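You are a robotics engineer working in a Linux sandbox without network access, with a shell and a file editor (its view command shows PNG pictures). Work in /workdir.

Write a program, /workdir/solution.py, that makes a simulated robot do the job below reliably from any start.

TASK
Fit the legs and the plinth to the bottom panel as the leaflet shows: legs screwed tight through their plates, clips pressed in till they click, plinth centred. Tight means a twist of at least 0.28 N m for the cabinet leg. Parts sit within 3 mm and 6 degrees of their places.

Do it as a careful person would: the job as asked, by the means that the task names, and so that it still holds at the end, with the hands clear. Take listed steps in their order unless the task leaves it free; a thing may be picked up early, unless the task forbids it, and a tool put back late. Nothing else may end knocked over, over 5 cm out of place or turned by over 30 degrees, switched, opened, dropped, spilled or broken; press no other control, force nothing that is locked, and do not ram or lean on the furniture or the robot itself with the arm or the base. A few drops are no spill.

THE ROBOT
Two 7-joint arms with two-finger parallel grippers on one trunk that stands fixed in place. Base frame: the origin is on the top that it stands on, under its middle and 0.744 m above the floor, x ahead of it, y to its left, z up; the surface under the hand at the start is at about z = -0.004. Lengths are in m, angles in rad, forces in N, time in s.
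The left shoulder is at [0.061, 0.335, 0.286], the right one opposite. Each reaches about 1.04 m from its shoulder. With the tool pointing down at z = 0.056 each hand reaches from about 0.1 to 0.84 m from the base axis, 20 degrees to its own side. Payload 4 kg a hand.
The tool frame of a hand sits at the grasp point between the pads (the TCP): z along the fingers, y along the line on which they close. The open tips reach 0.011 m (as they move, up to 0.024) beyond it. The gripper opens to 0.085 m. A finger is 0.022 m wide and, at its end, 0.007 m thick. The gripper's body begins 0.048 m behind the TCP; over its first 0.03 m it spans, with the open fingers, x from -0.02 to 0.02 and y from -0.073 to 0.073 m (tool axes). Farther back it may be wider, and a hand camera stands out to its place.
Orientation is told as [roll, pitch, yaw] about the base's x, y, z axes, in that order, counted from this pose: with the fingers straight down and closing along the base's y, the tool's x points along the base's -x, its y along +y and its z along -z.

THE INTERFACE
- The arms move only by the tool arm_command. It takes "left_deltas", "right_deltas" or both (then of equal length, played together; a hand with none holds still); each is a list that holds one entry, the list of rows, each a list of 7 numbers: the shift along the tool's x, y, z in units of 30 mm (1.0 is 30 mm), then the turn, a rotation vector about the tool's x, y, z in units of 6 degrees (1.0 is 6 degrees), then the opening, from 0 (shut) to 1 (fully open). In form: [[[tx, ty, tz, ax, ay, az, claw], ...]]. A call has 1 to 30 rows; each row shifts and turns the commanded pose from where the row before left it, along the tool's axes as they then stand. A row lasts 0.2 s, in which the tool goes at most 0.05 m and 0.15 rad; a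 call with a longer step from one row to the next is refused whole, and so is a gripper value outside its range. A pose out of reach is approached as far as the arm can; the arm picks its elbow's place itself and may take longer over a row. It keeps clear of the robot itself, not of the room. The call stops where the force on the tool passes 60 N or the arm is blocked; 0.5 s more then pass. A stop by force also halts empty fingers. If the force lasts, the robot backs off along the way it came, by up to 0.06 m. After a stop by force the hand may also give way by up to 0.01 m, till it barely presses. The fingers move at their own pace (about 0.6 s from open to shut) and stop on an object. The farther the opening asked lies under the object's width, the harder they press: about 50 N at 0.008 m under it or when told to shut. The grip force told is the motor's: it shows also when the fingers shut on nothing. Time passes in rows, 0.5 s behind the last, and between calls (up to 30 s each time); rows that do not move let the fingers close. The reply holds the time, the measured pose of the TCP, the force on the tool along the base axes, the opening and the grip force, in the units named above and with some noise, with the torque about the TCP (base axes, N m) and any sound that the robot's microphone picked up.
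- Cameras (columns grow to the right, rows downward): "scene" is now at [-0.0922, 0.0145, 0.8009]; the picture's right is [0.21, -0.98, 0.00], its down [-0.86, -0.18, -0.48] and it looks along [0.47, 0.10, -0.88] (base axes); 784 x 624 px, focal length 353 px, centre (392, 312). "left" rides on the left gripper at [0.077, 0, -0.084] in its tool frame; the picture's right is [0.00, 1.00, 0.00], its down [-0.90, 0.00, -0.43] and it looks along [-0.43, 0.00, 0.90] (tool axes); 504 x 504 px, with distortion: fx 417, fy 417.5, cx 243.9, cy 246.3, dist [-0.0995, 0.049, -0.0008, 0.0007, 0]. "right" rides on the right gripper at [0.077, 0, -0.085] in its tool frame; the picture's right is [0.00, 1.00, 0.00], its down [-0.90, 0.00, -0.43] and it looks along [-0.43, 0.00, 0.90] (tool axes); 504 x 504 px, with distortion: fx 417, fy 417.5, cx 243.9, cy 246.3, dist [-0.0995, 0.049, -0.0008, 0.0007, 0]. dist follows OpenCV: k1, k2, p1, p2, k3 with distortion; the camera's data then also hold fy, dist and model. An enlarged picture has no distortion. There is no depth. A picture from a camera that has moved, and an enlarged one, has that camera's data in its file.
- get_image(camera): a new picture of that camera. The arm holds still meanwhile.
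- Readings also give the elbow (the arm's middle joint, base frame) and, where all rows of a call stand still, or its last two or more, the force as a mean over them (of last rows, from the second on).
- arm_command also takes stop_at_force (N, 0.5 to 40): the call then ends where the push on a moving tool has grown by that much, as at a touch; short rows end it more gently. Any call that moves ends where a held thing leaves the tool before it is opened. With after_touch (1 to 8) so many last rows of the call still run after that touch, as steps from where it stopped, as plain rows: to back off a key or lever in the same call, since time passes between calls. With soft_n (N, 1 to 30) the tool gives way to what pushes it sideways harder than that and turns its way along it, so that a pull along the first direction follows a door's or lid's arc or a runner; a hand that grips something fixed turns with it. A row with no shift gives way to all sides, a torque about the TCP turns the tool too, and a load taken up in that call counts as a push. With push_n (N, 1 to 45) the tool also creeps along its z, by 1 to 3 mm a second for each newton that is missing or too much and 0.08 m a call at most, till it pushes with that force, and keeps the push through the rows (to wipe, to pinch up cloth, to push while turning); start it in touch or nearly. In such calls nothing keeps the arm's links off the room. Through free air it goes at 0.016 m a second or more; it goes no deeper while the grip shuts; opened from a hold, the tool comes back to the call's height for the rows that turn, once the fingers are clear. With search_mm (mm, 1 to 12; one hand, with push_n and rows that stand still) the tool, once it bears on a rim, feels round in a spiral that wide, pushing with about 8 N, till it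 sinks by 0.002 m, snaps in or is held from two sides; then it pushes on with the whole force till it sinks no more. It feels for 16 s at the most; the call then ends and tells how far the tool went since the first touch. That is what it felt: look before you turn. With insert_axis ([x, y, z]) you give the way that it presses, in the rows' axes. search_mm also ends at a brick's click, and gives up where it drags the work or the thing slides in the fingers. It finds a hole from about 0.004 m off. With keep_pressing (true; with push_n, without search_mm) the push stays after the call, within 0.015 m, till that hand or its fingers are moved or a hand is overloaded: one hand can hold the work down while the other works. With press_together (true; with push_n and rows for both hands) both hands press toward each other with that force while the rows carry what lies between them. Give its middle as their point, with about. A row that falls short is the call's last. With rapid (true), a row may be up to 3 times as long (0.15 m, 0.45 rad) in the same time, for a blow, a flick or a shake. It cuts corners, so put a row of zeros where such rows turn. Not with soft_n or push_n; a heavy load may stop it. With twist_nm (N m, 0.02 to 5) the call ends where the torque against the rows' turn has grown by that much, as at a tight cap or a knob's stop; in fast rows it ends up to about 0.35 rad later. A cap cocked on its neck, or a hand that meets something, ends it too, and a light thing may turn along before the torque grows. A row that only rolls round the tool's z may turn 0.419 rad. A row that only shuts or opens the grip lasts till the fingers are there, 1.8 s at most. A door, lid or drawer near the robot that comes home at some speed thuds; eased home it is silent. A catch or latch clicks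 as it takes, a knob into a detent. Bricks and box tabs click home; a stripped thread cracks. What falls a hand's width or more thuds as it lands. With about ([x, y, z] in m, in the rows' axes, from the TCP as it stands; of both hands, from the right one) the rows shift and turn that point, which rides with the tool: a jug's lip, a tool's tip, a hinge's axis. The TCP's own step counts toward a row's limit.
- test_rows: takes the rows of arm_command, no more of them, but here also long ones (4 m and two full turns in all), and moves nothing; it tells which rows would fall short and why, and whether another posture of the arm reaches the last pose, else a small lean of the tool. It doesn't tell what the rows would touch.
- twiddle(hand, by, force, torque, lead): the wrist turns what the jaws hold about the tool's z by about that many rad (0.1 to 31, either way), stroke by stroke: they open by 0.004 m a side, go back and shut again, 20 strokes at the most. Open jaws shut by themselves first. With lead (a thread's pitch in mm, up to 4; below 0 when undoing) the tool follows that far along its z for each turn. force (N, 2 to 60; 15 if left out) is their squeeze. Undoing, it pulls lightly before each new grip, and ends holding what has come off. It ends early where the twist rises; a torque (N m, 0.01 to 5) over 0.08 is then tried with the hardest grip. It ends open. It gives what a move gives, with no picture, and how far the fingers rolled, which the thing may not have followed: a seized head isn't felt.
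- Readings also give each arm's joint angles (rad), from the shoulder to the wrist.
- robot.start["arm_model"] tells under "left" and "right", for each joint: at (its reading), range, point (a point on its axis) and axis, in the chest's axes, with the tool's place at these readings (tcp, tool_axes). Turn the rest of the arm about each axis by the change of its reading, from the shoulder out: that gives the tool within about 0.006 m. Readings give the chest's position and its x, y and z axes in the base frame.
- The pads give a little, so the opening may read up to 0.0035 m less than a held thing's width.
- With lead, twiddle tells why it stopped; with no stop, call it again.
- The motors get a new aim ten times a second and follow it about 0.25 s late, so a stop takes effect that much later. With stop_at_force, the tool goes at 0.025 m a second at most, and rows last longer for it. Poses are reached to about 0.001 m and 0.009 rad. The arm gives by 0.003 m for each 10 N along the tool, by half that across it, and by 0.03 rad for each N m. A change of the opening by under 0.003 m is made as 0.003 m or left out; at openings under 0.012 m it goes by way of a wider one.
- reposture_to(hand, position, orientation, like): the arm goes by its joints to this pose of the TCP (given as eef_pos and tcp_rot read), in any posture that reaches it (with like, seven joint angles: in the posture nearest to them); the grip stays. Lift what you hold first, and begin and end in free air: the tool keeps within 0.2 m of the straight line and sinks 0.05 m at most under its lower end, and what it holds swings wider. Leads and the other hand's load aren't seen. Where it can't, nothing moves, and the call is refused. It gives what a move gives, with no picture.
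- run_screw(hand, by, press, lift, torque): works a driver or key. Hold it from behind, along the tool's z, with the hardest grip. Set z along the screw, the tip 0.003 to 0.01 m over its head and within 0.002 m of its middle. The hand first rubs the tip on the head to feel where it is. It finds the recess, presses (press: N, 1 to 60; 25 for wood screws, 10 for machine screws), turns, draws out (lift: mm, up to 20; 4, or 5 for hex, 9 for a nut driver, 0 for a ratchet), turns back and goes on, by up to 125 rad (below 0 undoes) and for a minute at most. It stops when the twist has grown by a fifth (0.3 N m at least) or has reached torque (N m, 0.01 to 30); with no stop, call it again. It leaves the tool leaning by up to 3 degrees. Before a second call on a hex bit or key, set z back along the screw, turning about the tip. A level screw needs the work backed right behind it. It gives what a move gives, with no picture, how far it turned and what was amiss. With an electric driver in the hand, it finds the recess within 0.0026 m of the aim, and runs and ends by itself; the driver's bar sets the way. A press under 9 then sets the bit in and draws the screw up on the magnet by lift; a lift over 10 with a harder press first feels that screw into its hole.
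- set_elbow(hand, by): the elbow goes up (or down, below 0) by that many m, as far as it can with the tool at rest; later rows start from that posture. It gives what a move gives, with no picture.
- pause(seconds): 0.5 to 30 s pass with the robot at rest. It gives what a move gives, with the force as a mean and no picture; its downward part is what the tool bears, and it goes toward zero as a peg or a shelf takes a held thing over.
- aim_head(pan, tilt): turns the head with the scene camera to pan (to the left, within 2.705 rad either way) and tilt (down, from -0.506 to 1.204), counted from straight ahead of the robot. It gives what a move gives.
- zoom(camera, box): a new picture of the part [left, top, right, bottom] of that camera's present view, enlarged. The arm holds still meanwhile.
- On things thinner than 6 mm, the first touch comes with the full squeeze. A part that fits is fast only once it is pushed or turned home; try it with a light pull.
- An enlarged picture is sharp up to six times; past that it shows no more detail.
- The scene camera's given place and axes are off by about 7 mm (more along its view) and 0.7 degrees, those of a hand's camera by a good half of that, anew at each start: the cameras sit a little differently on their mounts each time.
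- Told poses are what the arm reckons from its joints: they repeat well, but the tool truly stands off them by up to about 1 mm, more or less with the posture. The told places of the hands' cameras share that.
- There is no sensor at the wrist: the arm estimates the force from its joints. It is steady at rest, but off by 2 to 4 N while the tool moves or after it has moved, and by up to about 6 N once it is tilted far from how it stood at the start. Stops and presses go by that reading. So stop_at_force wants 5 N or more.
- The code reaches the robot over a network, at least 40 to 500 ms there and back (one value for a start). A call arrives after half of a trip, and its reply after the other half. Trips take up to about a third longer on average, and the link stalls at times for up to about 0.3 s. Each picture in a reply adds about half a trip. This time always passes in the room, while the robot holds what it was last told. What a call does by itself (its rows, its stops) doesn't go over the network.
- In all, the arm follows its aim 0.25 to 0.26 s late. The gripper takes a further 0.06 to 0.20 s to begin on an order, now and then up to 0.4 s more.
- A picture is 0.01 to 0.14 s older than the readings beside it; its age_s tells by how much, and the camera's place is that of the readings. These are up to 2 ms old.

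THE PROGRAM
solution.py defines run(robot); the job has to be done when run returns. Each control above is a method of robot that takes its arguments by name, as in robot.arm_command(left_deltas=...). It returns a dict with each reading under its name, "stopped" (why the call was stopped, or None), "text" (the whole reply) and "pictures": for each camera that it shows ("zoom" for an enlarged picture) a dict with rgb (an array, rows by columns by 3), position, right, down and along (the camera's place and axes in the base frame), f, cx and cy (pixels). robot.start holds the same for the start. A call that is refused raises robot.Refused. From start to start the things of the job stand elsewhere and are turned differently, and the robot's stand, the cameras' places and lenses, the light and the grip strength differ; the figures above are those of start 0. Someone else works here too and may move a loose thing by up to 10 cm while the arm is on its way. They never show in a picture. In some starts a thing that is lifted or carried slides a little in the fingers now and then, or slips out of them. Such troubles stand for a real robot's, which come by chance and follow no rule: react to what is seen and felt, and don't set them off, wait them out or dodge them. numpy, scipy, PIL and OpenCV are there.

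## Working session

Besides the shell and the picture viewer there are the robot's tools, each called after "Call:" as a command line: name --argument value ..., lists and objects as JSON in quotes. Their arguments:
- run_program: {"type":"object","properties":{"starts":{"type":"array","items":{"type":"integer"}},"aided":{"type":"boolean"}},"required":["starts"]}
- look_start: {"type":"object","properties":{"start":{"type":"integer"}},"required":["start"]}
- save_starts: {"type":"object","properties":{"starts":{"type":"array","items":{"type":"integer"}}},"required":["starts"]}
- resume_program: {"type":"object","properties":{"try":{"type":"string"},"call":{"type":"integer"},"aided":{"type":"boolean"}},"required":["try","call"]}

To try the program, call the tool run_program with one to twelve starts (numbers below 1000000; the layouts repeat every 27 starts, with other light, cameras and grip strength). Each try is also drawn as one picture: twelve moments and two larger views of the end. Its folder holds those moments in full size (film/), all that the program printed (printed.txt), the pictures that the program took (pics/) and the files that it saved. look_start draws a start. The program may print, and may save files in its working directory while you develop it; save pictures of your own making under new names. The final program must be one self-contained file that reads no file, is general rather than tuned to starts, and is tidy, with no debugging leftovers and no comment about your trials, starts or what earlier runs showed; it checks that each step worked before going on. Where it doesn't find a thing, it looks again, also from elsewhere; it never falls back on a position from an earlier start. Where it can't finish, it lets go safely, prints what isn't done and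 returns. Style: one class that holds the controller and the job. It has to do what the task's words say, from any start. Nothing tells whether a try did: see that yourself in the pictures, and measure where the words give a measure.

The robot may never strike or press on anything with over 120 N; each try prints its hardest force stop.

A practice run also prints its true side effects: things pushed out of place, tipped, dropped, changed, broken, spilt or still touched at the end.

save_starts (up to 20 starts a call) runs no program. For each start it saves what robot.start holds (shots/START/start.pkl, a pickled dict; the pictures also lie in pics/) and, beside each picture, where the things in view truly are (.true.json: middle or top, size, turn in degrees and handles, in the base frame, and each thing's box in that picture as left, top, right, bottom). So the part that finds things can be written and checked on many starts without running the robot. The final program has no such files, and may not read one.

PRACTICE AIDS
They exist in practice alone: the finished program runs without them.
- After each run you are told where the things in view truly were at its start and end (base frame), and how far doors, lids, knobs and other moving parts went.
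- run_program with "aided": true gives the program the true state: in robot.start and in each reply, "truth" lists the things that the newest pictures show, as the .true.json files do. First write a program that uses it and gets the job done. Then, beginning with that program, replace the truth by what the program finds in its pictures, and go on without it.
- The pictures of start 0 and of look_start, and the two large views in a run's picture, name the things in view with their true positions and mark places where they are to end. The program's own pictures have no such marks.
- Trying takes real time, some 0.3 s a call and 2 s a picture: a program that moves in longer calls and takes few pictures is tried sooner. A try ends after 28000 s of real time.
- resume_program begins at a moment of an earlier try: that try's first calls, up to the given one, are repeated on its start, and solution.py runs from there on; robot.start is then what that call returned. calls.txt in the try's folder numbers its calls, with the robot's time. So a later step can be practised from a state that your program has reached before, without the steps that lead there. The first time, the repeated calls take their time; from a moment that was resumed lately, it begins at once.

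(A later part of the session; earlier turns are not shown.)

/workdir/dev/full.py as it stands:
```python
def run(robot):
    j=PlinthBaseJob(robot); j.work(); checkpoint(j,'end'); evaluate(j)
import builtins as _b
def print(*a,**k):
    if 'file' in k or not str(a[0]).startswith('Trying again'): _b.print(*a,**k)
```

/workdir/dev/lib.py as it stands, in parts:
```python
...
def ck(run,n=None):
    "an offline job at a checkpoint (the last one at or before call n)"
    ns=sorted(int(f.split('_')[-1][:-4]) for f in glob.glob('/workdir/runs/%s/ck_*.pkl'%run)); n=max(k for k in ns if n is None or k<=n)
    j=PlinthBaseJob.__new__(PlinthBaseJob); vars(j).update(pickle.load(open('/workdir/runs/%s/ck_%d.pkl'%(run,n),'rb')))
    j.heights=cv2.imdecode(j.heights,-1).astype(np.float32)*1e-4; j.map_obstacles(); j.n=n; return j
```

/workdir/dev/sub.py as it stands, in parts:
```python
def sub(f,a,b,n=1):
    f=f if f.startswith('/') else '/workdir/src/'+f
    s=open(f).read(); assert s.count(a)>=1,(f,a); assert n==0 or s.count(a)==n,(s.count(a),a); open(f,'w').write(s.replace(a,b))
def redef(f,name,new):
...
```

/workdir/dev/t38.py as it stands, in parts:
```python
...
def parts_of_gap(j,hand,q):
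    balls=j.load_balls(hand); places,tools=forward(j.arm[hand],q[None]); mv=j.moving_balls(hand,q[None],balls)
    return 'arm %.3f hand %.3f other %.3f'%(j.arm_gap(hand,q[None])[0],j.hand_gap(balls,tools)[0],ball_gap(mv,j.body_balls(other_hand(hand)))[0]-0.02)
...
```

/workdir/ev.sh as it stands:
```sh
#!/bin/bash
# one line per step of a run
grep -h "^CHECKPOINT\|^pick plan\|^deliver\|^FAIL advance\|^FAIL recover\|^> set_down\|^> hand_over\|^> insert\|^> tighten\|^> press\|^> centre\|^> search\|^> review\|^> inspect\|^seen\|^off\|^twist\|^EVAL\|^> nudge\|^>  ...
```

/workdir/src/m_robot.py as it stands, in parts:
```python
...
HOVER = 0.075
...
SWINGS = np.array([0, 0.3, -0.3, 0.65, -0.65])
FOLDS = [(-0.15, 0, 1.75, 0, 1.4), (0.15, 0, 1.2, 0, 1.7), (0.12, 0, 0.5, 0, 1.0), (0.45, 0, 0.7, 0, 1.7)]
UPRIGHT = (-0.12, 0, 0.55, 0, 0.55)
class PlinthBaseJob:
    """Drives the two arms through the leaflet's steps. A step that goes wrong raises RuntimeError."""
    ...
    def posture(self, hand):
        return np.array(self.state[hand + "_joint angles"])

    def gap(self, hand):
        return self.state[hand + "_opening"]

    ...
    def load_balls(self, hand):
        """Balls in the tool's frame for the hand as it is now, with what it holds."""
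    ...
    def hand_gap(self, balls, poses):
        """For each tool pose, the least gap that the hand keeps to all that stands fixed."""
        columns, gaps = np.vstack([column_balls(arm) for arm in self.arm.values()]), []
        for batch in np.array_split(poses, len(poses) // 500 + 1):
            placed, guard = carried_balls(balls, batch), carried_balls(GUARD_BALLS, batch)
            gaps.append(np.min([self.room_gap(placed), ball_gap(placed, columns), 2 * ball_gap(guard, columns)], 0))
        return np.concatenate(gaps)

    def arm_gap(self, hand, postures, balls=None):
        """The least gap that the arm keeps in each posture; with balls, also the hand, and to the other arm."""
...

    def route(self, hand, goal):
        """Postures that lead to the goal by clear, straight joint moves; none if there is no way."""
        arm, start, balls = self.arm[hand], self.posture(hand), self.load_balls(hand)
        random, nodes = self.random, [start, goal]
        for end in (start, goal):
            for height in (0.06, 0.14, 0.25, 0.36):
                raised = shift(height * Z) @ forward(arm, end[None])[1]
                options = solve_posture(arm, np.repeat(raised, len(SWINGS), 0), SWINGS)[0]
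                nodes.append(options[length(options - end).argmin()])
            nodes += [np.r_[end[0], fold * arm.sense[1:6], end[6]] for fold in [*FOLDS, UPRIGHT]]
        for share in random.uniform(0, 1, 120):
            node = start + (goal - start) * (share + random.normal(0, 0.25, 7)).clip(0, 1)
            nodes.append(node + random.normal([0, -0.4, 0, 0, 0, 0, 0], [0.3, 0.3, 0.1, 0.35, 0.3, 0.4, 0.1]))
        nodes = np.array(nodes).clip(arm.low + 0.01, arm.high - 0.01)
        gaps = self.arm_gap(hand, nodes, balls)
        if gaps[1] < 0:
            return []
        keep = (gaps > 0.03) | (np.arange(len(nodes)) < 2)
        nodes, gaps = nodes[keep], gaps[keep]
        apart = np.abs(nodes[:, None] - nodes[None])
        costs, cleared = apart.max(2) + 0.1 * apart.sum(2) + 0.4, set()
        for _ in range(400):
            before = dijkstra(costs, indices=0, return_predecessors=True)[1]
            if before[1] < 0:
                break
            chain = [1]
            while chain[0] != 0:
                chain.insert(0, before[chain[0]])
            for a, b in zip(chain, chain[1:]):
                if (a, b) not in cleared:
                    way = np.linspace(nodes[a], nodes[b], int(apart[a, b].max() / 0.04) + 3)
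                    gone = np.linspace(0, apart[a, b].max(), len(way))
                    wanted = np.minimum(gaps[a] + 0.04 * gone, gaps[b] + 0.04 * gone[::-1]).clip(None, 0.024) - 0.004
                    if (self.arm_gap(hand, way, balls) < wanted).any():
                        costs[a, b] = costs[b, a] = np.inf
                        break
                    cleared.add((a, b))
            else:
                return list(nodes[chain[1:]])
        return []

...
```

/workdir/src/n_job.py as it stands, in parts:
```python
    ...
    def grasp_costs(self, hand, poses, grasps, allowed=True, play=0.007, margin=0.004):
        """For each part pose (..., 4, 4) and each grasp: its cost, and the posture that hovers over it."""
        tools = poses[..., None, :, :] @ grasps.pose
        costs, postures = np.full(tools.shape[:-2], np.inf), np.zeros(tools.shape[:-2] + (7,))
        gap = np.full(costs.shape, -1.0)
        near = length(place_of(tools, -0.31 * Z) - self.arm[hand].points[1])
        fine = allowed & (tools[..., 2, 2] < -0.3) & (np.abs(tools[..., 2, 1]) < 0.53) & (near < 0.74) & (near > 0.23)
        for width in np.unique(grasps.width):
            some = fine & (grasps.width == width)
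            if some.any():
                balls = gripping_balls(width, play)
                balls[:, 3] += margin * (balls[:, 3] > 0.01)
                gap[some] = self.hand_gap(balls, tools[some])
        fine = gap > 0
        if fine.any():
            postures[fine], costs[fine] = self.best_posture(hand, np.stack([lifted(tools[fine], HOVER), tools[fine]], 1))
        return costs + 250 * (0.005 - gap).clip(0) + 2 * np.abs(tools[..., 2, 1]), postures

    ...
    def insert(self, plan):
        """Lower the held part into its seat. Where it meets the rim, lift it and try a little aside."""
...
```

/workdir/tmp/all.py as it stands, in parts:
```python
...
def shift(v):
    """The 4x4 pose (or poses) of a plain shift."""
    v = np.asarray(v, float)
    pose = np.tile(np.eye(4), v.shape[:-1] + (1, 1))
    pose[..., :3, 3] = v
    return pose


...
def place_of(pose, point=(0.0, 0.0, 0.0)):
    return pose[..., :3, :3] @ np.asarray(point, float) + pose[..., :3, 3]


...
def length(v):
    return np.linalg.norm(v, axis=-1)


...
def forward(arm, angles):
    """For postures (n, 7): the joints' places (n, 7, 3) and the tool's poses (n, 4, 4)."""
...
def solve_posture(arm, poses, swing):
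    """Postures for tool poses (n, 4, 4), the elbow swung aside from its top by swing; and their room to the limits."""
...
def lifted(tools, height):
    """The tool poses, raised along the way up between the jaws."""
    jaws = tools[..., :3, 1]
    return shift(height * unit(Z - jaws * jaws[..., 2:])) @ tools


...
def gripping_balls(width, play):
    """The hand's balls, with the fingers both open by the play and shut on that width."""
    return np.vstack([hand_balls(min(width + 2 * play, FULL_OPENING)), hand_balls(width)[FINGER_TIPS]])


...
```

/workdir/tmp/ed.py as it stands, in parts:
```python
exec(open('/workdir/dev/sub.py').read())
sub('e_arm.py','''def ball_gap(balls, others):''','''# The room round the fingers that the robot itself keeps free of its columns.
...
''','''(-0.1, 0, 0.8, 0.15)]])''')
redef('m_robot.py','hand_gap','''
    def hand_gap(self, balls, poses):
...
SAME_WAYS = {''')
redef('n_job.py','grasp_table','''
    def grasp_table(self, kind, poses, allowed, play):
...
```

```bash
cd /workdir && export OMP_NUM_THREADS=1 && python3 - <<'EOF'
exec(open('dev/sub.py').read())
redef('m_robot.py','route','''
    def route(self, hand, goal):
        """Postures that lead to the goal by clear, straight joint moves; none if there is no way."""
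        arm, start = self.arm[hand], self.posture(hand)
        nodes = [start, goal]
        for end in (start, goal):
            for height in (0.06, 0.14, 0.25, 0.36):
                raised = shift(height * Z) @ forward(arm, end[None])[1]
                options = solve_posture(arm, np.repeat(raised, len(SWINGS), 0), SWINGS)[0]
                nodes.append(options[length(options - end).argmin()])
            nodes += [np.r_[end[0], fold * arm.sense[1:6], end[6]] for fold in [*FOLDS, UPRIGHT]]
        shares = (self.random.uniform(0, 1, (120, 1)) + self.random.normal(0, 0.25, (120, 7))).clip(0, 1)
        strays = self.random.normal([0, -0.4, 0, 0, 0, 0, 0], [0.3, 0.3, 0.1, 0.35, 0.3, 0.4, 0.1], (120, 7))
        return self.link_up(hand, [*nodes, *start + (goal - start) * shares + strays]) or self.link_up(hand, nodes)

    def link_up(self, hand, nodes):
        """The shortest clear chain of the postures from the first to the second."""
        arm, balls = self.arm[hand], self.load_balls(hand)
        nodes = np.array(nodes).clip(arm.low + 0.01, arm.high - 0.01)
        gaps = self.arm_gap(hand, nodes, balls)
        if gaps[1] < -0.004:
            return []
        keep = (gaps > 0.03) | (np.arange(len(nodes)) < 2)
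        nodes, gaps = nodes[keep], gaps[keep]
        apart = np.abs(nodes[:, None] - nodes[None])
        costs, cleared = apart.max(2) + 0.1 * apart.sum(2) + 0.4, set()
        for _ in range(250):
            before = dijkstra(costs, indices=0, return_predecessors=True)[1]
            if before[1] < 0:
                break
            chain = [1]
            while chain[0] != 0:
                chain.insert(0, before[chain[0]])
            for a, b in zip(chain, chain[1:]):
                if (a, b) not in cleared:
                    way = np.linspace(nodes[a], nodes[b], int(apart[a, b].max() / 0.04) + 3)
                    gone = np.linspace(0, apart[a, b].max(), len(way))
                    wanted = np.minimum(gaps[a] + 0.04 * gone, gaps[b] + 0.04 * gone[::-1]).clip(None, 0.024) - 0.004
                    if (self.arm_gap(hand, way, balls) < wanted).any():
                        costs[a, b] = costs[b, a] = np.inf
                        break
                    cleared.add((a, b))
            else:
                return list(nodes[chain[1:]])
        return []
''')
sub('n_job.py','''            some = fine & (grasps.width == width)
            if some.any():
                balls = gripping_balls(width, play)
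                balls[:, 3] += margin * (balls[:, 3] > 0.01)
                gap[some] = self.hand_gap(balls, tools[some])
''','''            some, balls = fine & (grasps.width == width), gripping_balls(width, play)
            balls[:, 3] += margin * (balls[:, 3] > 0.01)
            if some.any():
                gap[some] = self.hand_gap(balls, tools[some])
            some &= gap > 0
            if some.any():
                gap[some] = np.minimum(gap[some], self.hand_gap(balls[balls[:, 3] > 0.015], lifted(tools[some], HOVER)))
''')
EOF
python3 dev/t38.py 023_start6:868 023_start0:503 023_start0:474 023_start25:294 023_start3:610; python3 dev/t13.py clip,plinth 4 5 22 24;  ./build.sh dev/trace.py dev/full.py
```

```text
023_start6:868
   route r 1 0.0s   route l 3 1.3s ok
023_start0:503
   route l 1 0.0s   route r 0 1.3s from [ 2.6  0.9 -0.1  1.3 -0.   1.5  2.5] arm 0.055 hand 0.077 other 0.475 
        to [ 1.3  0.7 -0.5  1.8  1.3  1.2  0.8] arm 0.067 hand 0.042 other 0.087 other at [-1.   0.4  0.   0.7  0.   1.7 -0.4] 
no clear way for the right arm
023_start0:474
   route l 0 1.1s from [ 0.4  0.8 -0.   1.3 -0.3  1.6 -0.4] arm 0.228 hand 0.060 other 0.170 
        to [ 2.6  1.  -0.   1.4  1.1  1.1 -2.3] arm 0.066 hand 0.048 other 0.349 other at [ 0.4  0.1  0.   1.2 -0.   1.7  1. ] 
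no clear way for the left arm
023_start25:294
   route r 1 0.0s   route l 1 0.0s ok
023_start3:610
   route r 0 1.1s from [ 0.5  0.6 -0.5  1.6  0.2  1.5 -0.2] arm 0.236 hand 0.057 other 0.217 
        to [ 2.8  0.4 -0.   0.7 -0.   1.7 -0.2] arm 0.065 hand 0.120 other 0.258 other at [ 1.4  0.1 -0.   0.5  0.   1.  -0.2] 
   route r 1 0.0s   route l 1 0.0s ok
4 | l0.5w34H5.6=0.2/0 l3.7w34H6.4=0.5/20 P0.2 P1.7 | r0.8w10=0.2/30 4
5 SHIFT 0.081>0.131 c0.2 | l2.8w34H7.6=1.7/10 l0.5w34H9.8=4.4/3 P1.6 P2.4 | r1.5w10=0.1/15 4
22 | l0.7w34H6.0=0.2/30 l0.5w34H6.0=0.2/10 P0.5 P1.6 | l0.5w10=0.1/15 3
24 SHIFT 0.134>0.165 c0.2 | l0.6w34H5.6=0.2/0 l1.2w34H5.9=0.4/20 P0.2 P2.0 | r0.4w10=0.1/15 4
```

```bash
cd /workdir && export OMP_NUM_THREADS=1 && sed -i 's/^UPRIGHT = .*/UPRIGHT = (-0.1, 0, 0.4, 0, 0.3)/' src/m_robot.py && python3 dev/t38.py 023_start6:868 023_start0:503 023_start0:474 023_start3:610 | cut -c1-100; ./build.sh dev/trace.py dev/full.py
```

```text
023_start6:868
   route r 1 0.0s   route l 3 1.2s ok
023_start0:503
   route l 1 0.0s   route r 0 1.3s from [ 2.6  0.9 -0.1  1.3 -0.   1.5  2.5] arm 0.055 hand 0.077 ot
        to [ 1.3  0.7 -0.5  1.8  1.3  1.2  0.8] arm 0.067 hand 0.042 other 0.087 other at [-1.   0.4
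no clear way for the right arm
023_start0:474
   route l 0 1.1s from [ 0.4  0.8 -0.   1.3 -0.3  1.6 -0.4] arm 0.228 hand 0.060 other 0.170 
        to [ 2.6  1.  -0.   1.4  1.1  1.1 -2.3] arm 0.066 hand 0.048 other 0.349 other at [ 0.4  0.1
no clear way for the left arm
023_start3:610
   route r 0 1.1s from [ 0.5  0.6 -0.5  1.6  0.2  1.5 -0.2] arm 0.236 hand 0.057 other 0.217 
        to [ 2.8  0.4 -0.   0.7 -0.   1.7 -0.2] arm 0.065 hand 0.120 other 0.258 other at [ 1.4  0.1
   route r 1 0.0s   route l 1 0.0s ok
```

```bash
cd /workdir && export OMP_NUM_THREADS=1 && cat > dev/t39.py <<'EOF'
__name__='x'; exec(open('dev/t38.py').read())
for run,n,hand in (('023_start0',474,'left'),('023_start3',610,'right')):
    j=ck(run,n); arm=j.arm[hand]; print(vars(j.bench))
    for b in (0.4,1.2,2.0,2.6):
        q=np.r_[b,UPRIGHT*arm.sense[1:6],0]; print(b,parts_of_gap(j,hand,q),place_of(forward(arm,q[None])[1]))
    for f in FOLDS: print([round(j.arm_gap(hand,np.r_[b,f*arm.sense[1:6],0][None],j.load_balls(hand))[0],2).item() for b in np.arange(0.4,3.2,0.2)])
EOF
python3 dev/t39.py
```

```text
{'way': array([ 0.5664, -0.8241,  0.    ]), 'along': array([0.8241, 0.5664, 0.    ]), 'front': np.float64(-0.3049999999999998), 'back': np.float64(0.5050000000000009)}
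0.4 arm 0.159 hand 0.212 other 0.475 [[0.2673 0.2409 1.2603]]
1.2 arm 0.171 hand 0.179 other 0.469 [[0.1404 0.1192 1.2603]]
2.0 arm 0.162 hand 0.164 other 0.458 [[-0.0352  0.1253  1.2603]]
2.6 arm 0.166 hand 0.173 other 0.433 [[-0.1342  0.2148  1.2603]]
[0.16, 0.16, 0.13, 0.12, 0.08, 0.03, -0.01, -0.04, -0.06, -0.05, -0.02, 0.02, 0.07, 0.11]
[0.16, 0.08, 0.02, 0.03, 0.07, 0.01, -0.06, -0.13, -0.18, -0.14, -0.07, 0.0, 0.06, 0.11]
[0.17, 0.16, 0.11, 0.09, 0.09, 0.06, 0.02, -0.03, -0.05, -0.03, 0.01, 0.05, 0.08, 0.11]
[0.12, 0.02, -0.05, -0.07, -0.02, -0.05, -0.04, -0.1, -0.15, -0.11, -0.05, 0.01, 0.06, 0.1]
{'way': array([0.9997, 0.0262, 0.    ]), 'along': array([-0.0262,  0.9997,  0.    ]), 'front': np.float64(-0.08299999999999963), 'back': np.float64(0.7090000000000011)}
0.4 arm 0.159 hand 0.212 other 0.014 [[ 0.2672 -0.2407  1.2603]]
1.2 arm 0.170 hand 0.179 other -0.002 [[ 0.1403 -0.119   1.2603]]
2.0 arm 0.162 hand 0.164 other 0.021 [[-0.0353 -0.1253  1.2603]]
2.6 arm 0.166 hand 0.173 other 0.044 [[-0.1343 -0.2148  1.2603]]
[0.16, 0.15, 0.14, 0.12, 0.08, 0.03, -0.01, -0.04, -0.06, -0.05, -0.02, 0.02, 0.07, 0.11]
[0.13, 0.12, 0.1, 0.1, 0.07, 0.01, -0.06, -0.13, -0.18, -0.14, -0.07, 0.0, 0.06, 0.11]
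[-0.01, -0.04, -0.07, -0.08, -0.1, -0.1, -0.07, -0.03, -0.05, -0.03, 0.01, 0.05, 0.08, 0.11]
[0.04, 0.1, 0.14, 0.12, 0.04, -0.05, -0.08, -0.1, -0.14, -0.11, -0.05, 0.01, 0.06, 0.1]
```

```bash
cd /workdir && export OMP_NUM_THREADS=1 && cat > dev/t39.py <<'EOF'
__name__='x'; exec(open('dev/t38.py').read())
j=ck('023_start0',474); hand='left'; arm=j.arm[hand]; goal=np.array([2.6,1,0,1.4,1.1,1.1,-2.3]); j.state['right_joint angles']=[0.4,0.1,0,1.2,0,1.7,1]
def lu(h,nodes):
    r=PlinthBaseJob.link_up(j,h,nodes)
    if len(nodes)<30:
        nodes=np.array(nodes); print(j.arm_gap(h,nodes,j.load_balls(h)).round(2))
        for a,b in ((0,10),(10,19),(19,1)): print(a,b,j.arm_gap(h,np.linspace(nodes[a],nodes[b],20),j.load_balls(h)).round(2))
    return r
j.link_up=lu; print(j.route(hand,goal))
EOF
python3 dev/t39.py
```

```text
[0.06 0.04 0.12 0.15 0.1  0.07 0.16 0.16 0.17 0.14 0.16 0.05 0.05 0.05 0.04 0.02 0.   0.03 0.01 0.17]
0 10 [0.06 0.07 0.11 0.11 0.11 0.12 0.12 0.1  0.09 0.09 0.09 0.1  0.13 0.16 0.17 0.16 0.16 0.16 0.16 0.16]
10 19 [0.16 0.16 0.17 0.17 0.17 0.17 0.17 0.17 0.17 0.17 0.17 0.16 0.16 0.16 0.16 0.16 0.16 0.16 0.17 0.17]
19 1 [0.17 0.13 0.09 0.06 0.03 0.01 0.   0.   0.01 0.02 0.03 0.04 0.04 0.05 0.05 0.05 0.05 0.05 0.05 0.04]
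[]
```

```bash
cd /workdir && export OMP_NUM_THREADS=1 && python3 - <<'EOF'
exec(open('dev/sub.py').read())
sub('m_robot.py','''            nodes += [np.r_[end[0], fold * arm.sense[1:6], end[6]] for fold in [*FOLDS, UPRIGHT]]
''','''            nodes += [np.r_[end[0] + aside, fold * arm.sense[1:6], end[6]]
                      for fold in (FOLDS[0], FOLDS[1], UPRIGHT) for aside in (-0.35, 0, 0.35)]
''')
EOF
python3 dev/t38.py 023_start6:868 023_start0:503 023_start0:474 023_start3:610 | cut -c1-100; ./build.sh dev/trace.py dev/full.py; cp -r src tmp/src_025
```

```text
023_start6:868
   route r 1 0.0s   route l 3 1.2s ok
023_start0:503
   route l 1 0.0s   route r 4 1.6s ok
023_start0:474
   route l 3 1.3s ok
023_start3:610
   route r 0 1.3s from [ 0.5  0.6 -0.5  1.6  0.2  1.5 -0.2] arm 0.236 hand 0.057 other 0.217 
        to [ 2.8  0.4 -0.   0.7 -0.   1.7 -0.2] arm 0.065 hand 0.120 other 0.258 other at [ 1.4  0.1
   route r 1 0.0s   route l 1 0.0s ok
```

Call:
run_program --starts '[31,32,37,38,40,41,42]' --aided true

```text
start 31: the program ran to its end; ended at 1837 s after 923 calls; force stops 0; side effects: drill jig leaflet was pushed out of place; picture: runs/025_start31/film.png
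truly, at the start (base frame, m): bottom panel middle [0.317, 0.309, 0.008], turned -89.0 degrees; leg plate middle [0.652, 0.375, 0.014], turned -8.0 degrees; leg plate middle [0.632, 0.607, 0.014], turned -137.0 degrees; plinth board middle [0.482, 0.328, 0.044], turned -96.0 degrees; cabinet leg middle [0.387, 0.12, 0.022], turned -10.0 degrees; cabinet leg middle [0.46, 0.053, 0.017], turned 170.0 degrees; cabinet leg middle [0.081, 0.158, 0.017], turned 151.0 degrees; cabinet leg middle [0.168, 0.045, 0.016], turned -89.0 degrees; plinth clip middle [0.374, 0.733, 0.009], turned 172.0 degrees; leg holder middle [0.326, 0.001, 0.02], turned -93.0 degrees; leaflet middle [0.626, 0.018, 0.132], turned -93.0 degrees; plate holder middle [0.368, 0.6, 0.007], turned -93.0 degrees; plinth rest middle [0.482, 0.328, 0.013], turned -96.0 degrees; bush plate middle [0.311, -0.323, 0.006], turned -93.0 degrees
truly, at the end (base frame, m): bottom panel middle [0.313, 0.304, 0.008], turned -92.0 degrees; leg plate middle [0.266, 0.426, 0.022], turned 89.0 degrees; leg plate middle [0.259, 0.183, 0.022], turned -92.0 degrees; leg plate middle [0.367, 0.424, 0.022], turned 88.0 degrees; leg plate middle [0.36, 0.18, 0.022], turned -92.0 degrees; plinth board middle [0.225, 0.306, 0.058], turned -92.0 degrees; cabinet leg middle [0.26, 0.193, 0.052], turned 8.0 degrees; cabinet leg middle [0.366, 0.414, 0.052], turned -159.0 degrees; cabinet leg middle [0.36, 0.19, 0.052], turned -57.0 degrees; cabinet leg middle [0.266, 0.417, 0.052], turned -126.0 degrees; plinth clip middle [0.224, 0.256, 0.024], turned 88.0 degrees; plinth clip middle [0.227, 0.356, 0.024], turned 89.0 degrees; plinth rest middle [0.481, 0.328, 0.013], turned -96.0 degrees; plate holder middle [0.368,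 0.6, 0.007], turned -93.0 degrees; leg holder middle [0.326, 0.001, 0.02], turned -93.0 degrees
All parts are fitted.
EVAL  plate xy1.7 z0 leg xy1.2 z0 clip xy1.3 z0 plinth xy1.1 z0

start 32: the program ran to its end; ended at 1808 s after 958 calls; force stops 0; side effects: none; picture: runs/025_start32/film.png
truly, at the start (base frame, m): bottom panel middle [0.228, 0.318, -0.001], turned -105.0 degrees; leg plate middle [0.596, 0.681, 0.005], turned -42.0 degrees; leg plate middle [0.551, 0.252, 0.005], turned -116.0 degrees; leg plate middle [0.574, 0.37, 0.005], turned 27.0 degrees; leg plate middle [0.618, 0.517, 0.005], turned -54.0 degrees; plinth board middle [0.398, 0.239, 0.035], turned -101.0 degrees; cabinet leg middle [0.294, -0.181, 0.007], turned -139.0 degrees; cabinet leg middle [0.04, 0.098, 0.007], turned 179.0 degrees; cabinet leg middle [0.414, 0.026, 0.007], turned 49.0 degrees; cabinet leg middle [0.182, -0.142, 0.007], turned 62.0 degrees; plinth clip middle [0.457, 0.7, 0.0], turned 58.0 degrees; plinth clip middle [0.283, 0.615, 0.0], turned 106.0 degrees; leaflet middle [0.549, -0.035, 0.123], turned -104.0 degrees; plate holder middle [0.407, 0.568, -0.002], turned -104.0 degrees; leg holder middle [0.246, -0.01, 0.011], turned -104.0 degrees; plinth rest middle [0.398, 0.239, 0.004], turned -101.0 degrees
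truly, at the end (base frame, m): bottom panel middle [0.264, 0.311, -0.001], turned -103.0 degrees; leg plate middle [0.242, 0.441, 0.012], turned 77.0 degrees; leg plate middle [0.339, 0.419, 0.012], turned 78.0 degrees; leg plate middle [0.285, 0.181, 0.012], turned -103.0 degrees; leg plate middle [0.188, 0.204, 0.012], turned -103.0 degrees; plinth board middle [0.398, 0.239, 0.035], turned -101.0 degrees; cabinet leg middle [0.338, 0.409, 0.042], turned 68.0 degrees; cabinet leg middle [0.19, 0.213, 0.042], turned -168.0 degrees; cabinet leg middle [0.24, 0.431, 0.042], turned 1.0 degrees; cabinet leg middle [0.287, 0.19, 0.042], turned -151.0 degrees; plinth clip middle [0.457, 0.7, 0.0], turned 58.0 degrees; plinth clip middle [0.189, 0.379, 0.015], turned -103.0 degrees; plate holder middle [0.407, 0.568, -0.002], turned -104.0 degrees; door buffer middle [0.515, 0.974, 0.011], turned -104.0 degrees; door hinge middle [0.448, 0.991, 0.017], turned -104.0 degrees; hinge holder middle [0.403, 1.002, -0.001], turned -104.0 degrees
Not done: clip, plinth
EVAL  plate xy1.4 z1 leg xy0.8 z1 clip xy99.4 z0 plinth xy238.1 z14

start 37: the program ran to its end; ended at 1814 s after 996 calls; force stops 0; side effects: none; picture: runs/025_start37/film.png
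truly, at the start (base frame, m): bottom panel middle [0.303, 0.019, -0.001], turned -76.0 degrees; leg plate middle [0.493, 0.365, 0.005], turned 131.0 degrees; leg plate middle [0.224, 0.502, 0.005], turned -18.0 degrees; leg plate middle [0.088, 0.22, 0.005], turned -52.0 degrees; plinth board middle [0.43, 0.133, 0.035], turned -76.0 degrees; cabinet leg middle [0.203, -0.117, 0.012], turned 48.0 degrees; cabinet leg middle [0.381, -0.409, 0.008], turned -2.0 degrees; cabinet leg middle [0.187, -0.26, 0.008], turned -161.0 degrees; cabinet leg middle [0.445, -0.143, 0.008], turned 98.0 degrees; plinth clip middle [0.394, 0.486, 0.001], turned 100.0 degrees; plinth clip middle [0.08, 0.049, 0.001], turned 91.0 degrees; leaflet middle [0.644, -0.184, 0.124], turned -79.0 degrees; plinth rest middle [0.43, 0.133, 0.004], turned -76.0 degrees; leg holder middle [0.357, -0.264, 0.011], turned 103.0 degrees; plate holder middle [0.239, 0.324, -0.002], turned -77.0 degrees
truly, at the end (base frame, m): bottom panel middle [0.302, 0.017, -0.001], turned -78.0 degrees; leg plate middle [0.325, 0.147, 0.013], turned 101.0 degrees; leg plate middle [0.278, -0.112, 0.013], turned -78.0 degrees; leg plate middle [0.227, 0.126, 0.013], turned 101.0 degrees; leg plate middle [0.376, -0.091, 0.013], turned -79.0 degrees; plinth board middle [0.215, -0.001, 0.049], turned -78.0 degrees; cabinet leg middle [0.327, 0.137, 0.043], turned 171.0 degrees; cabinet leg middle [0.276, -0.103, 0.043], turned 70.0 degrees; cabinet leg middle [0.374, -0.082, 0.043], turned 26.0 degrees; cabinet leg middle [0.229, 0.116, 0.043], turned -36.0 degrees; plinth clip middle [0.205, 0.048, 0.016], turned 101.0 degrees; plinth clip middle [0.226, -0.05, 0.016], turned 101.0 degrees; plinth rest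 middle [0.43, 0.133, 0.004], turned -76.0 degrees; leg holder middle [0.357, -0.264, 0.011], turned 103.0 degrees; plate holder middle [0.239, 0.324, -0.002], turned -77.0 degrees; leaflet middle [0.644, -0.184, 0.124], turned -79.0 degrees
All parts are fitted.
EVAL  plate xy1.0 z0 leg xy0.8 z0 clip xy0.7 z1 plinth xy1.0 z0

start 38: the program ran to its end; ended at 1624 s after 784 calls; force stops 0; side effects: none; picture: runs/025_start38/film.png
truly, at the start (base frame, m): bottom panel middle [0.325, 0.065, 0.005], turned -98.0 degrees; leg plate middle [0.634, 0.309, 0.011], turned -140.0 degrees; leg plate middle [0.233, 0.292, 0.014], turned -180.0 degrees; leg plate middle [0.391, 0.414, 0.017], turned -98.0 degrees; leg plate middle [0.372, 0.547, 0.011], turned 162.0 degrees; plinth board middle [0.471, -0.014, 0.041], turned -103.0 degrees; cabinet leg middle [0.412, -0.212, 0.014], turned -17.0 degrees; cabinet leg middle [0.136, -0.208, 0.014], turned 142.0 degrees; cabinet leg middle [0.248, -0.136, 0.014], turned -153.0 degrees; cabinet leg middle [0.412, -0.284, 0.014], turned 84.0 degrees; plinth clip middle [0.244, 0.436, 0.007], turned -103.0 degrees; plinth clip middle [0.157, 0.064, 0.007], turned 177.0 degrees; leaflet middle [0.582, -0.246, 0.13], turned -98.0 degrees; plinth rest middle [0.471, -0.014, 0.01], turned -103.0 degrees; plate holder middle [0.383, 0.359, 0.004], turned -98.0 degrees; leg holder middle [0.271, -0.257, 0.017], turned -93.0 degrees
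truly, at the end (base frame, m): bottom panel middle [0.326, 0.067, 0.005], turned -99.0 degrees; leg plate middle [0.258, -0.046, 0.019], turned -99.0 degrees; leg plate middle [0.395, 0.18, 0.019], turned 81.0 degrees; leg plate middle [0.356, -0.061, 0.019], turned -99.0 degrees; leg plate middle [0.296, 0.195, 0.019], turned 81.0 degrees; plinth board middle [0.239, 0.079, 0.055], turned -99.0 degrees; cabinet leg middle [0.295, 0.186, 0.049], turned -4.0 degrees; cabinet leg middle [0.259, -0.036, 0.049], turned 63.0 degrees; cabinet leg middle [0.358, -0.052, 0.049], turned 116.0 degrees; cabinet leg middle [0.393, 0.17, 0.049], turned 63.0 degrees; plinth clip middle [0.231, 0.032, 0.022], turned 80.0 degrees; plinth clip middle [0.247, 0.13, 0.022], turned 81.0 degrees; plinth rest middle [0.47, -0.014, 0.01], turned -103.0 degrees; leg holder middle [0.271, -0.257, 0.017], turned -93.0 degrees; leaflet middle [0.582, -0.246, 0.13], turned -98.0 degrees; plate holder middle [0.383, 0.359, 0.004], turned -98.0 degrees
All parts are fitted.
EVAL  plate xy1.0 z0 leg xy1.0 z0 clip xy0.7 z1 plinth xy1.8 z0

start 40: the program ran to its end; ended at 1483 s after 818 calls; force stops 0; side effects: none; picture: runs/025_start40/film.png
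truly, at the start (base frame, m): bottom panel middle [0.327, 0.1, 0.004], turned -101.0 degrees; leg plate middle [0.261, 0.529, 0.01], turned -111.0 degrees; leg plate middle [0.648, 0.398, 0.01], turned 104.0 degrees; leg plate middle [0.213, 0.424, 0.01], turned -94.0 degrees; leg plate middle [0.564, 0.364, 0.01], turned 80.0 degrees; plinth board middle [0.482, 0.096, 0.04], turned -105.0 degrees; cabinet leg middle [0.095, -0.073, 0.012], turned -172.0 degrees; cabinet leg middle [0.4, -0.215, 0.012], turned -12.0 degrees; cabinet leg middle [0.32, -0.11, 0.012], turned -127.0 degrees; cabinet leg middle [0.047, -0.192, 0.012], turned -45.0 degrees; plinth clip middle [0.185, 0.219, 0.005], turned -128.0 degrees; plinth clip middle [0.567, 0.179, 0.005], turned 49.0 degrees; plate holder middle [0.401, 0.391, 0.003], turned -101.0 degrees; plinth rest middle [0.482, 0.096, 0.009], turned -105.0 degrees; leg holder middle [0.269, -0.195, 0.016], turned -101.0 degrees; leaflet middle [0.546, -0.256, 0.128], turned -101.0 degrees
truly, at the end (base frame, m): bottom panel middle [0.328, 0.1, 0.004], turned -103.0 degrees; leg plate middle [0.251, -0.008, 0.017], turned -103.0 degrees; leg plate middle [0.306, 0.23, 0.017], turned 77.0 degrees; leg plate middle [0.349, -0.03, 0.017], turned -104.0 degrees; leg plate middle [0.404, 0.207, 0.017], turned 76.0 degrees; plinth board middle [0.242, 0.12, 0.054], turned -103.0 degrees; cabinet leg middle [0.253, 0.002, 0.047], turned -156.0 degrees; cabinet leg middle [0.351, -0.021, 0.047], turned 96.0 degrees; cabinet leg middle [0.402, 0.197, 0.047], turned -150.0 degrees; cabinet leg middle [0.304, 0.22, 0.047], turned -40.0 degrees; plinth clip middle [0.231, 0.071, 0.02], turned 77.0 degrees; plinth clip middle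 [0.253, 0.168, 0.02], turned 77.0 degrees; plinth rest middle [0.482, 0.096, 0.009], turned -105.0 degrees; leg holder middle [0.269, -0.195, 0.016], turned -101.0 degrees; leaflet middle [0.546, -0.256, 0.128], turned -101.0 degrees; plate holder middle [0.401, 0.391, 0.003], turned -101.0 degrees
All parts are fitted.
EVAL  plate xy1.3 z1 leg xy1.1 z1 clip xy0.7 z0 plinth xy0.3 z0

start 41: the program ran to its end; ended at 1492 s after 824 calls; force stops 0; side effects: none; picture: runs/025_start41/film.png
truly, at the start (base frame, m): bottom panel middle [0.35, 0.353, 0.0], turned -47.0 degrees; leg plate middle [0.739, 0.625, 0.006], turned 25.0 degrees; leg plate middle [0.584, 0.695, 0.006], turned 43.0 degrees; leg plate middle [0.68, 0.508, 0.012], turned -135.0 degrees; leg plate middle [0.639, 0.124, 0.006], turned 170.0 degrees; plinth board middle [0.551, 0.19, 0.036], turned -135.0 degrees; cabinet leg middle [0.387, 0.096, 0.009], turned -2.0 degrees; cabinet leg middle [0.15, 0.187, 0.009], turned 43.0 degrees; cabinet leg middle [0.195, 0.296, 0.009], turned 152.0 degrees; cabinet leg middle [0.34, 0.029, 0.009], turned 130.0 degrees; plinth clip middle [0.827, 0.515, 0.002], turned 11.0 degrees; plinth clip middle [0.592, 0.319, 0.002], turned -45.0 degrees; leaflet middle [0.437, -0.126, 0.125], turned -136.0 degrees; leg holder middle [0.204, 0.057, 0.012], turned -135.0 degrees; plinth rest middle [0.551, 0.19, 0.005], turned -135.0 degrees; plate holder middle [0.64, 0.469, -0.001], turned -135.0 degrees
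truly, at the end (base frame, m): bottom panel middle [0.348, 0.352, 0.0], turned -52.0 degrees; leg plate middle [0.234, 0.416, 0.014], turned 128.0 degrees; leg plate middle [0.384, 0.225, 0.014], turned -52.0 degrees; leg plate middle [0.463, 0.287, 0.014], turned -51.0 degrees; leg plate middle [0.312, 0.477, 0.014], turned 128.0 degrees; plinth board middle [0.279, 0.297, 0.051], turned -52.0 degrees; cabinet leg middle [0.318, 0.471, 0.044], turned -57.0 degrees; cabinet leg middle [0.239, 0.408, 0.044], turned -20.0 degrees; cabinet leg middle [0.378, 0.233, 0.044], turned -133.0 degrees; cabinet leg middle [0.457, 0.295, 0.044], turned 88.0 degrees; plinth clip middle [0.248, 0.336, 0.017], turned -52.0 degrees; plinth clip middle [0.31, 0.258, 0.017], turned -52.0 degrees; plinth rest middle [0.551, 0.19, 0.005], turned -135.0 degrees; plate holder middle [0.64, 0.469, -0.001], turned -135.0 degrees; leg holder middle [0.204, 0.057, 0.012], turned -135.0 degrees
All parts are fitted.
EVAL  plate xy1.6 z0 leg xy1.6 z0 clip xy1.2 z1 plinth xy0.9 z1

start 42: the program ran to its end; ended at 1431 s after 814 calls; force stops 0; side effects: none; picture: runs/025_start42/film.png
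truly, at the start (base frame, m): bottom panel middle [0.275, 0.092, 0.002], turned -85.0 degrees; leg plate middle [0.527, 0.436, 0.008], turned 17.0 degrees; leg plate middle [0.406, 0.407, 0.008], turned -137.0 degrees; leg plate middle [0.553, 0.238, 0.008], turned 89.0 degrees; leg plate middle [0.085, 0.056, 0.008], turned -173.0 degrees; plinth board middle [0.421, 0.143, 0.038], turned -85.0 degrees; cabinet leg middle [0.314, -0.36, 0.011], turned -19.0 degrees; cabinet leg middle [0.059, -0.139, 0.011], turned 159.0 degrees; cabinet leg middle [0.403, -0.066, 0.015], turned 167.0 degrees; cabinet leg middle [0.374, -0.107, 0.011], turned -16.0 degrees; plinth clip middle [0.079, 0.538, 0.004], turned -13.0 degrees; leaflet middle [0.594, -0.154, 0.127], turned -85.0 degrees; leg holder middle [0.298, -0.207, 0.014], turned -85.0 degrees; plinth rest middle [0.421, 0.143, 0.007], turned -85.0 degrees; bush plate middle [0.324, -0.531, 0.0], turned -85.0 degrees; plate holder middle [0.266, 0.392, 0.001], turned -85.0 degrees
truly, at the end (base frame, m): bottom panel middle [0.278, 0.091, 0.002], turned -90.0 degrees; leg plate middle [0.329, -0.03, 0.016], turned -90.0 degrees; leg plate middle [0.229, -0.031, 0.016], turned -89.0 degrees; leg plate middle [0.227, 0.213, 0.016], turned 90.0 degrees; leg plate middle [0.327, 0.213, 0.016], turned 90.0 degrees; plinth board middle [0.19, 0.09, 0.052], turned -90.0 degrees; cabinet leg middle [0.229, -0.021, 0.046], turned 3.0 degrees; cabinet leg middle [0.329, -0.021, 0.046], turned -159.0 degrees; cabinet leg middle [0.228, 0.203, 0.046], turned -27.0 degrees; cabinet leg middle [0.328, 0.203, 0.046], turned -130.0 degrees; plinth clip middle [0.19, 0.041, 0.019], turned 90.0 degrees; plinth clip middle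 [0.19, 0.141, 0.019], turned -90.0 degrees; plinth rest middle [0.421, 0.143, 0.007], turned -85.0 degrees; plate holder middle [0.266, 0.392, 0.001], turned -85.0 degrees; leg holder middle [0.298, -0.208, 0.014], turned -86.0 degrees
All parts are fitted.
EVAL  plate xy1.1 z0 leg xy1.0 z0 clip xy0.0 z1 plinth xy1.0 z0
```

```bash
cd /workdir; for r in 31 37 38 40 41 42; do echo "== $r"; ./ev.sh 025_start$r | grep '!!' | cut -c1-220; done; echo == 32; ./ev.sh 025_start32 | cut -c1-170 | head -60
```

```text
== 31
96 plate insert (-0.9 -2.2 1.8) (0.4 0.3 4.8) (-0.1 -0.5 5.0) (-0.6 0.2 5.1) (1.1 -0.7 5.3) (0.8 1.0 5.2) (0.1 1.0 5.0) (-1.1 0.2 5.1) (-0.4 -0.8 5.4) (0.7 -2.1 5.2) !! the plate does not go in
172 plate [inf 6 None] set_down !! the plate has slid in the fingers
203 plate insert !! stopped (left hand): the held thing left the tool; the co
317 leg insert !! the leg has slid in the fingers
762 clip insert !! the panel is not where it was
815 clip [inf 9 5] hand_over !! stopped (right hand): the arm was blocked; the commanded 
== 37
482 leg tighten 1.4 left 1.2 !! the leg has been moved
666 clip [inf 9 5] hand_over !! the clip has slid in the fingers
682 clip insert !! stopped (right hand): the held thing left the tool; the c
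687 clip @0.217,0.031 0.18/0.18 !! the clip is not where it was
717 clip [inf inf 14] hand_over !! reposture_to was refused: it found no way there; nothing 
721 clip [inf inf 16] hand_over !! reposture_to was refused: it found no way there; nothing 
730 clip [inf inf 15] hand_over !! the hands did not meet
743 clip [inf inf 15] hand_over !! the hands did not meet
758 clip [inf inf 18] hand_over !! the hands did not meet
770 clip [inf inf 14] hand_over !! the hands did not meet
781 clip [inf inf 12] hand_over !! the hands did not meet
794 clip [inf inf 14] hand_over !! the hands did not meet
806 clip [inf inf 15] hand_over !! the hands did not meet
818 clip [inf inf 14] hand_over !! the hands did not meet
833 clip [inf inf 14] hand_over !! the hands did not meet
846 clip [inf inf 16] hand_over !! the clip has slid in the fingers
851 clip [inf inf 15] hand_over !! the hands did not meet
863 clip [inf inf 14] hand_over !! the hands did not meet
875 clip [inf inf 16] hand_over !! the clip has slid in the fingers
881 clip [inf inf 15] hand_over !! the hands did not meet
892 clip [inf inf 13] hand_over !! the clip has slid in the fingers
== 38
== 40
149 plate @0.651,0.388 0.77/1.23 pick l 0.7/0.8 !! the fingers did not close on the part
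166 plate @0.651,0.389 0.10/0.31 !! the plate is not where it was
179 plate @0.705,0.366 0.64/1.06 pick r 2.8/4.6 !! the fingers did not close on the part
== 41
133 plate insert !! stopped (left hand): the held thing left the tool; the co
635 clip insert !! the panel is not where it was
653 clip insert !! the clip has slid in the fingers
659 clip insert !! the clip has slid in the fingers
665 clip insert !! the clip has slid in the fingers
670 clip [6 inf None] insert !! the clip has slid in the fingers
718 clip insert !! stopped (right hand): the held thing left the tool; the c
== 42
667 clip insert !! the panel is not where it was
== 32
#0 plate
75 plate @0.553,0.262 0.77/1.12 pick l 1.0/1.0
89 plate insert (0.5 -1.0 -1.1)
102 plate shift_panel
136 plate shift_panel
156 plate shift_panel
156 plate @0.563,0.367 0.70/1.16 pick l 0.2/0.2
170 plate insert (-0.5 -0.2 -0.5)
183 plate @0.611,0.524 0.68/1.11 pick l 0.8/0.8
198 plate insert !! stopped (left hand): the held thing left the tool; the co
203 plate @0.406,0.528 0.68/1.12 pick l 1.5/2.6
218 plate insert (-0.0 -0.2 -0.8)
232 plate @0.59,0.687 0.75/1.19 pick l 1.1/1.1
249 plate insert (0.0 0.7 -0.3)
261 plate review
268 plate
268 plate
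268 plate
268 plate
268 leg @0.424,0.016 0.65/0.79 pick l 0.7/4.8
283 leg [inf 4 None] set_down
291 leg @0.171,-0.129 0.66/0.79 pick r 1.3/1.3
311 leg insert (-1.8 -0.1 3.1)
324 leg @0.03,0.085 0.60/0.85 pick r 1.5/1.5
341 leg insert (-2.0 0.4 3.9)
354 leg @0.295,-0.198 0.65/0.89 pick l 0.9/0.9
373 leg insert !! the leg has slid in the fingers
378 leg insert (-1.3 0.4 3.0)
391 leg @0.594,0.348 0.61/0.76 pick l 0.6/0.6
408 leg insert (0.1 -0.9 3.3)
421 leg review
428 leg tighten 1.5 right 1.2
489 leg tighten 1.9 right 1.2
553 leg tighten 1.8 left 1.2
615 leg tighten 4.0 left 0.8
691 clip @0.274,0.612 0.65/1.05 pick l 4.8/14.1
706 clip [inf 13 10] hand_over
719 clip [inf inf 14] hand_over
731 clip [inf 13 9] hand_over
745 clip insert (-0.6 -0.2 -2.5)
770 clip @0.449,0.704 0.70/1.11 !! no way to take the clip to a seat
779 clip @0.449,0.705 0.68/1.11 !! no way to take the clip to a seat
785 clip @0.449,0.706 0.68/1.12 !! no way to take the clip to a seat
792 clip @0.449,0.705 0.68/1.11 !! no way to take the clip to a seat
798 clip @0.449,0.705 0.72/1.15 !! no way to take the clip to a seat
804 clip @0.449,0.705 0.71/1.12 !! no way to take the clip to a seat
810 clip @0.45,0.705 0.68/1.12 !! no way to take the clip to a seat
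816 clip @0.449,0.705 0.70/1.04 !! no way to take the clip to a seat
822 clip @0.448,0.705 0.70/1.15 !! no way to take the clip to a seat
828 clip @0.448,0.705 0.72/1.16 !! no way to take the clip to a seat
834 clip @0.449,0.705 0.65/1.06 !! no way to take the clip to a seat
840 clip @0.449,0.705 0.61/1.03 !! no way to take the clip to a seat
846 clip @0.449,0.706 0.71/1.15 !! no way to take the clip to a seat
852 clip @0.449,0.705 0.66/1.07 !! no way to take the clip to a seat
858 clip @0.449,0.706 0.70/1.07 !! no way to take the clip to a seat
864 clip @0.449,0.706 0.67/1.09 !! no way to take the clip to a seat
870 clip @0.449,0.705 0.65/1.06 !! no way to take the clip to a seat
876 clip @0.449,0.706 0.62/1.06 !! no way to take the clip to a seat
882 clip @0.448,0.706 0.71/1.09 !! no way to take the clip to a seat
888 clip @0.449,0.706 0.72/1.17 !! no way to take the clip to a seat
```

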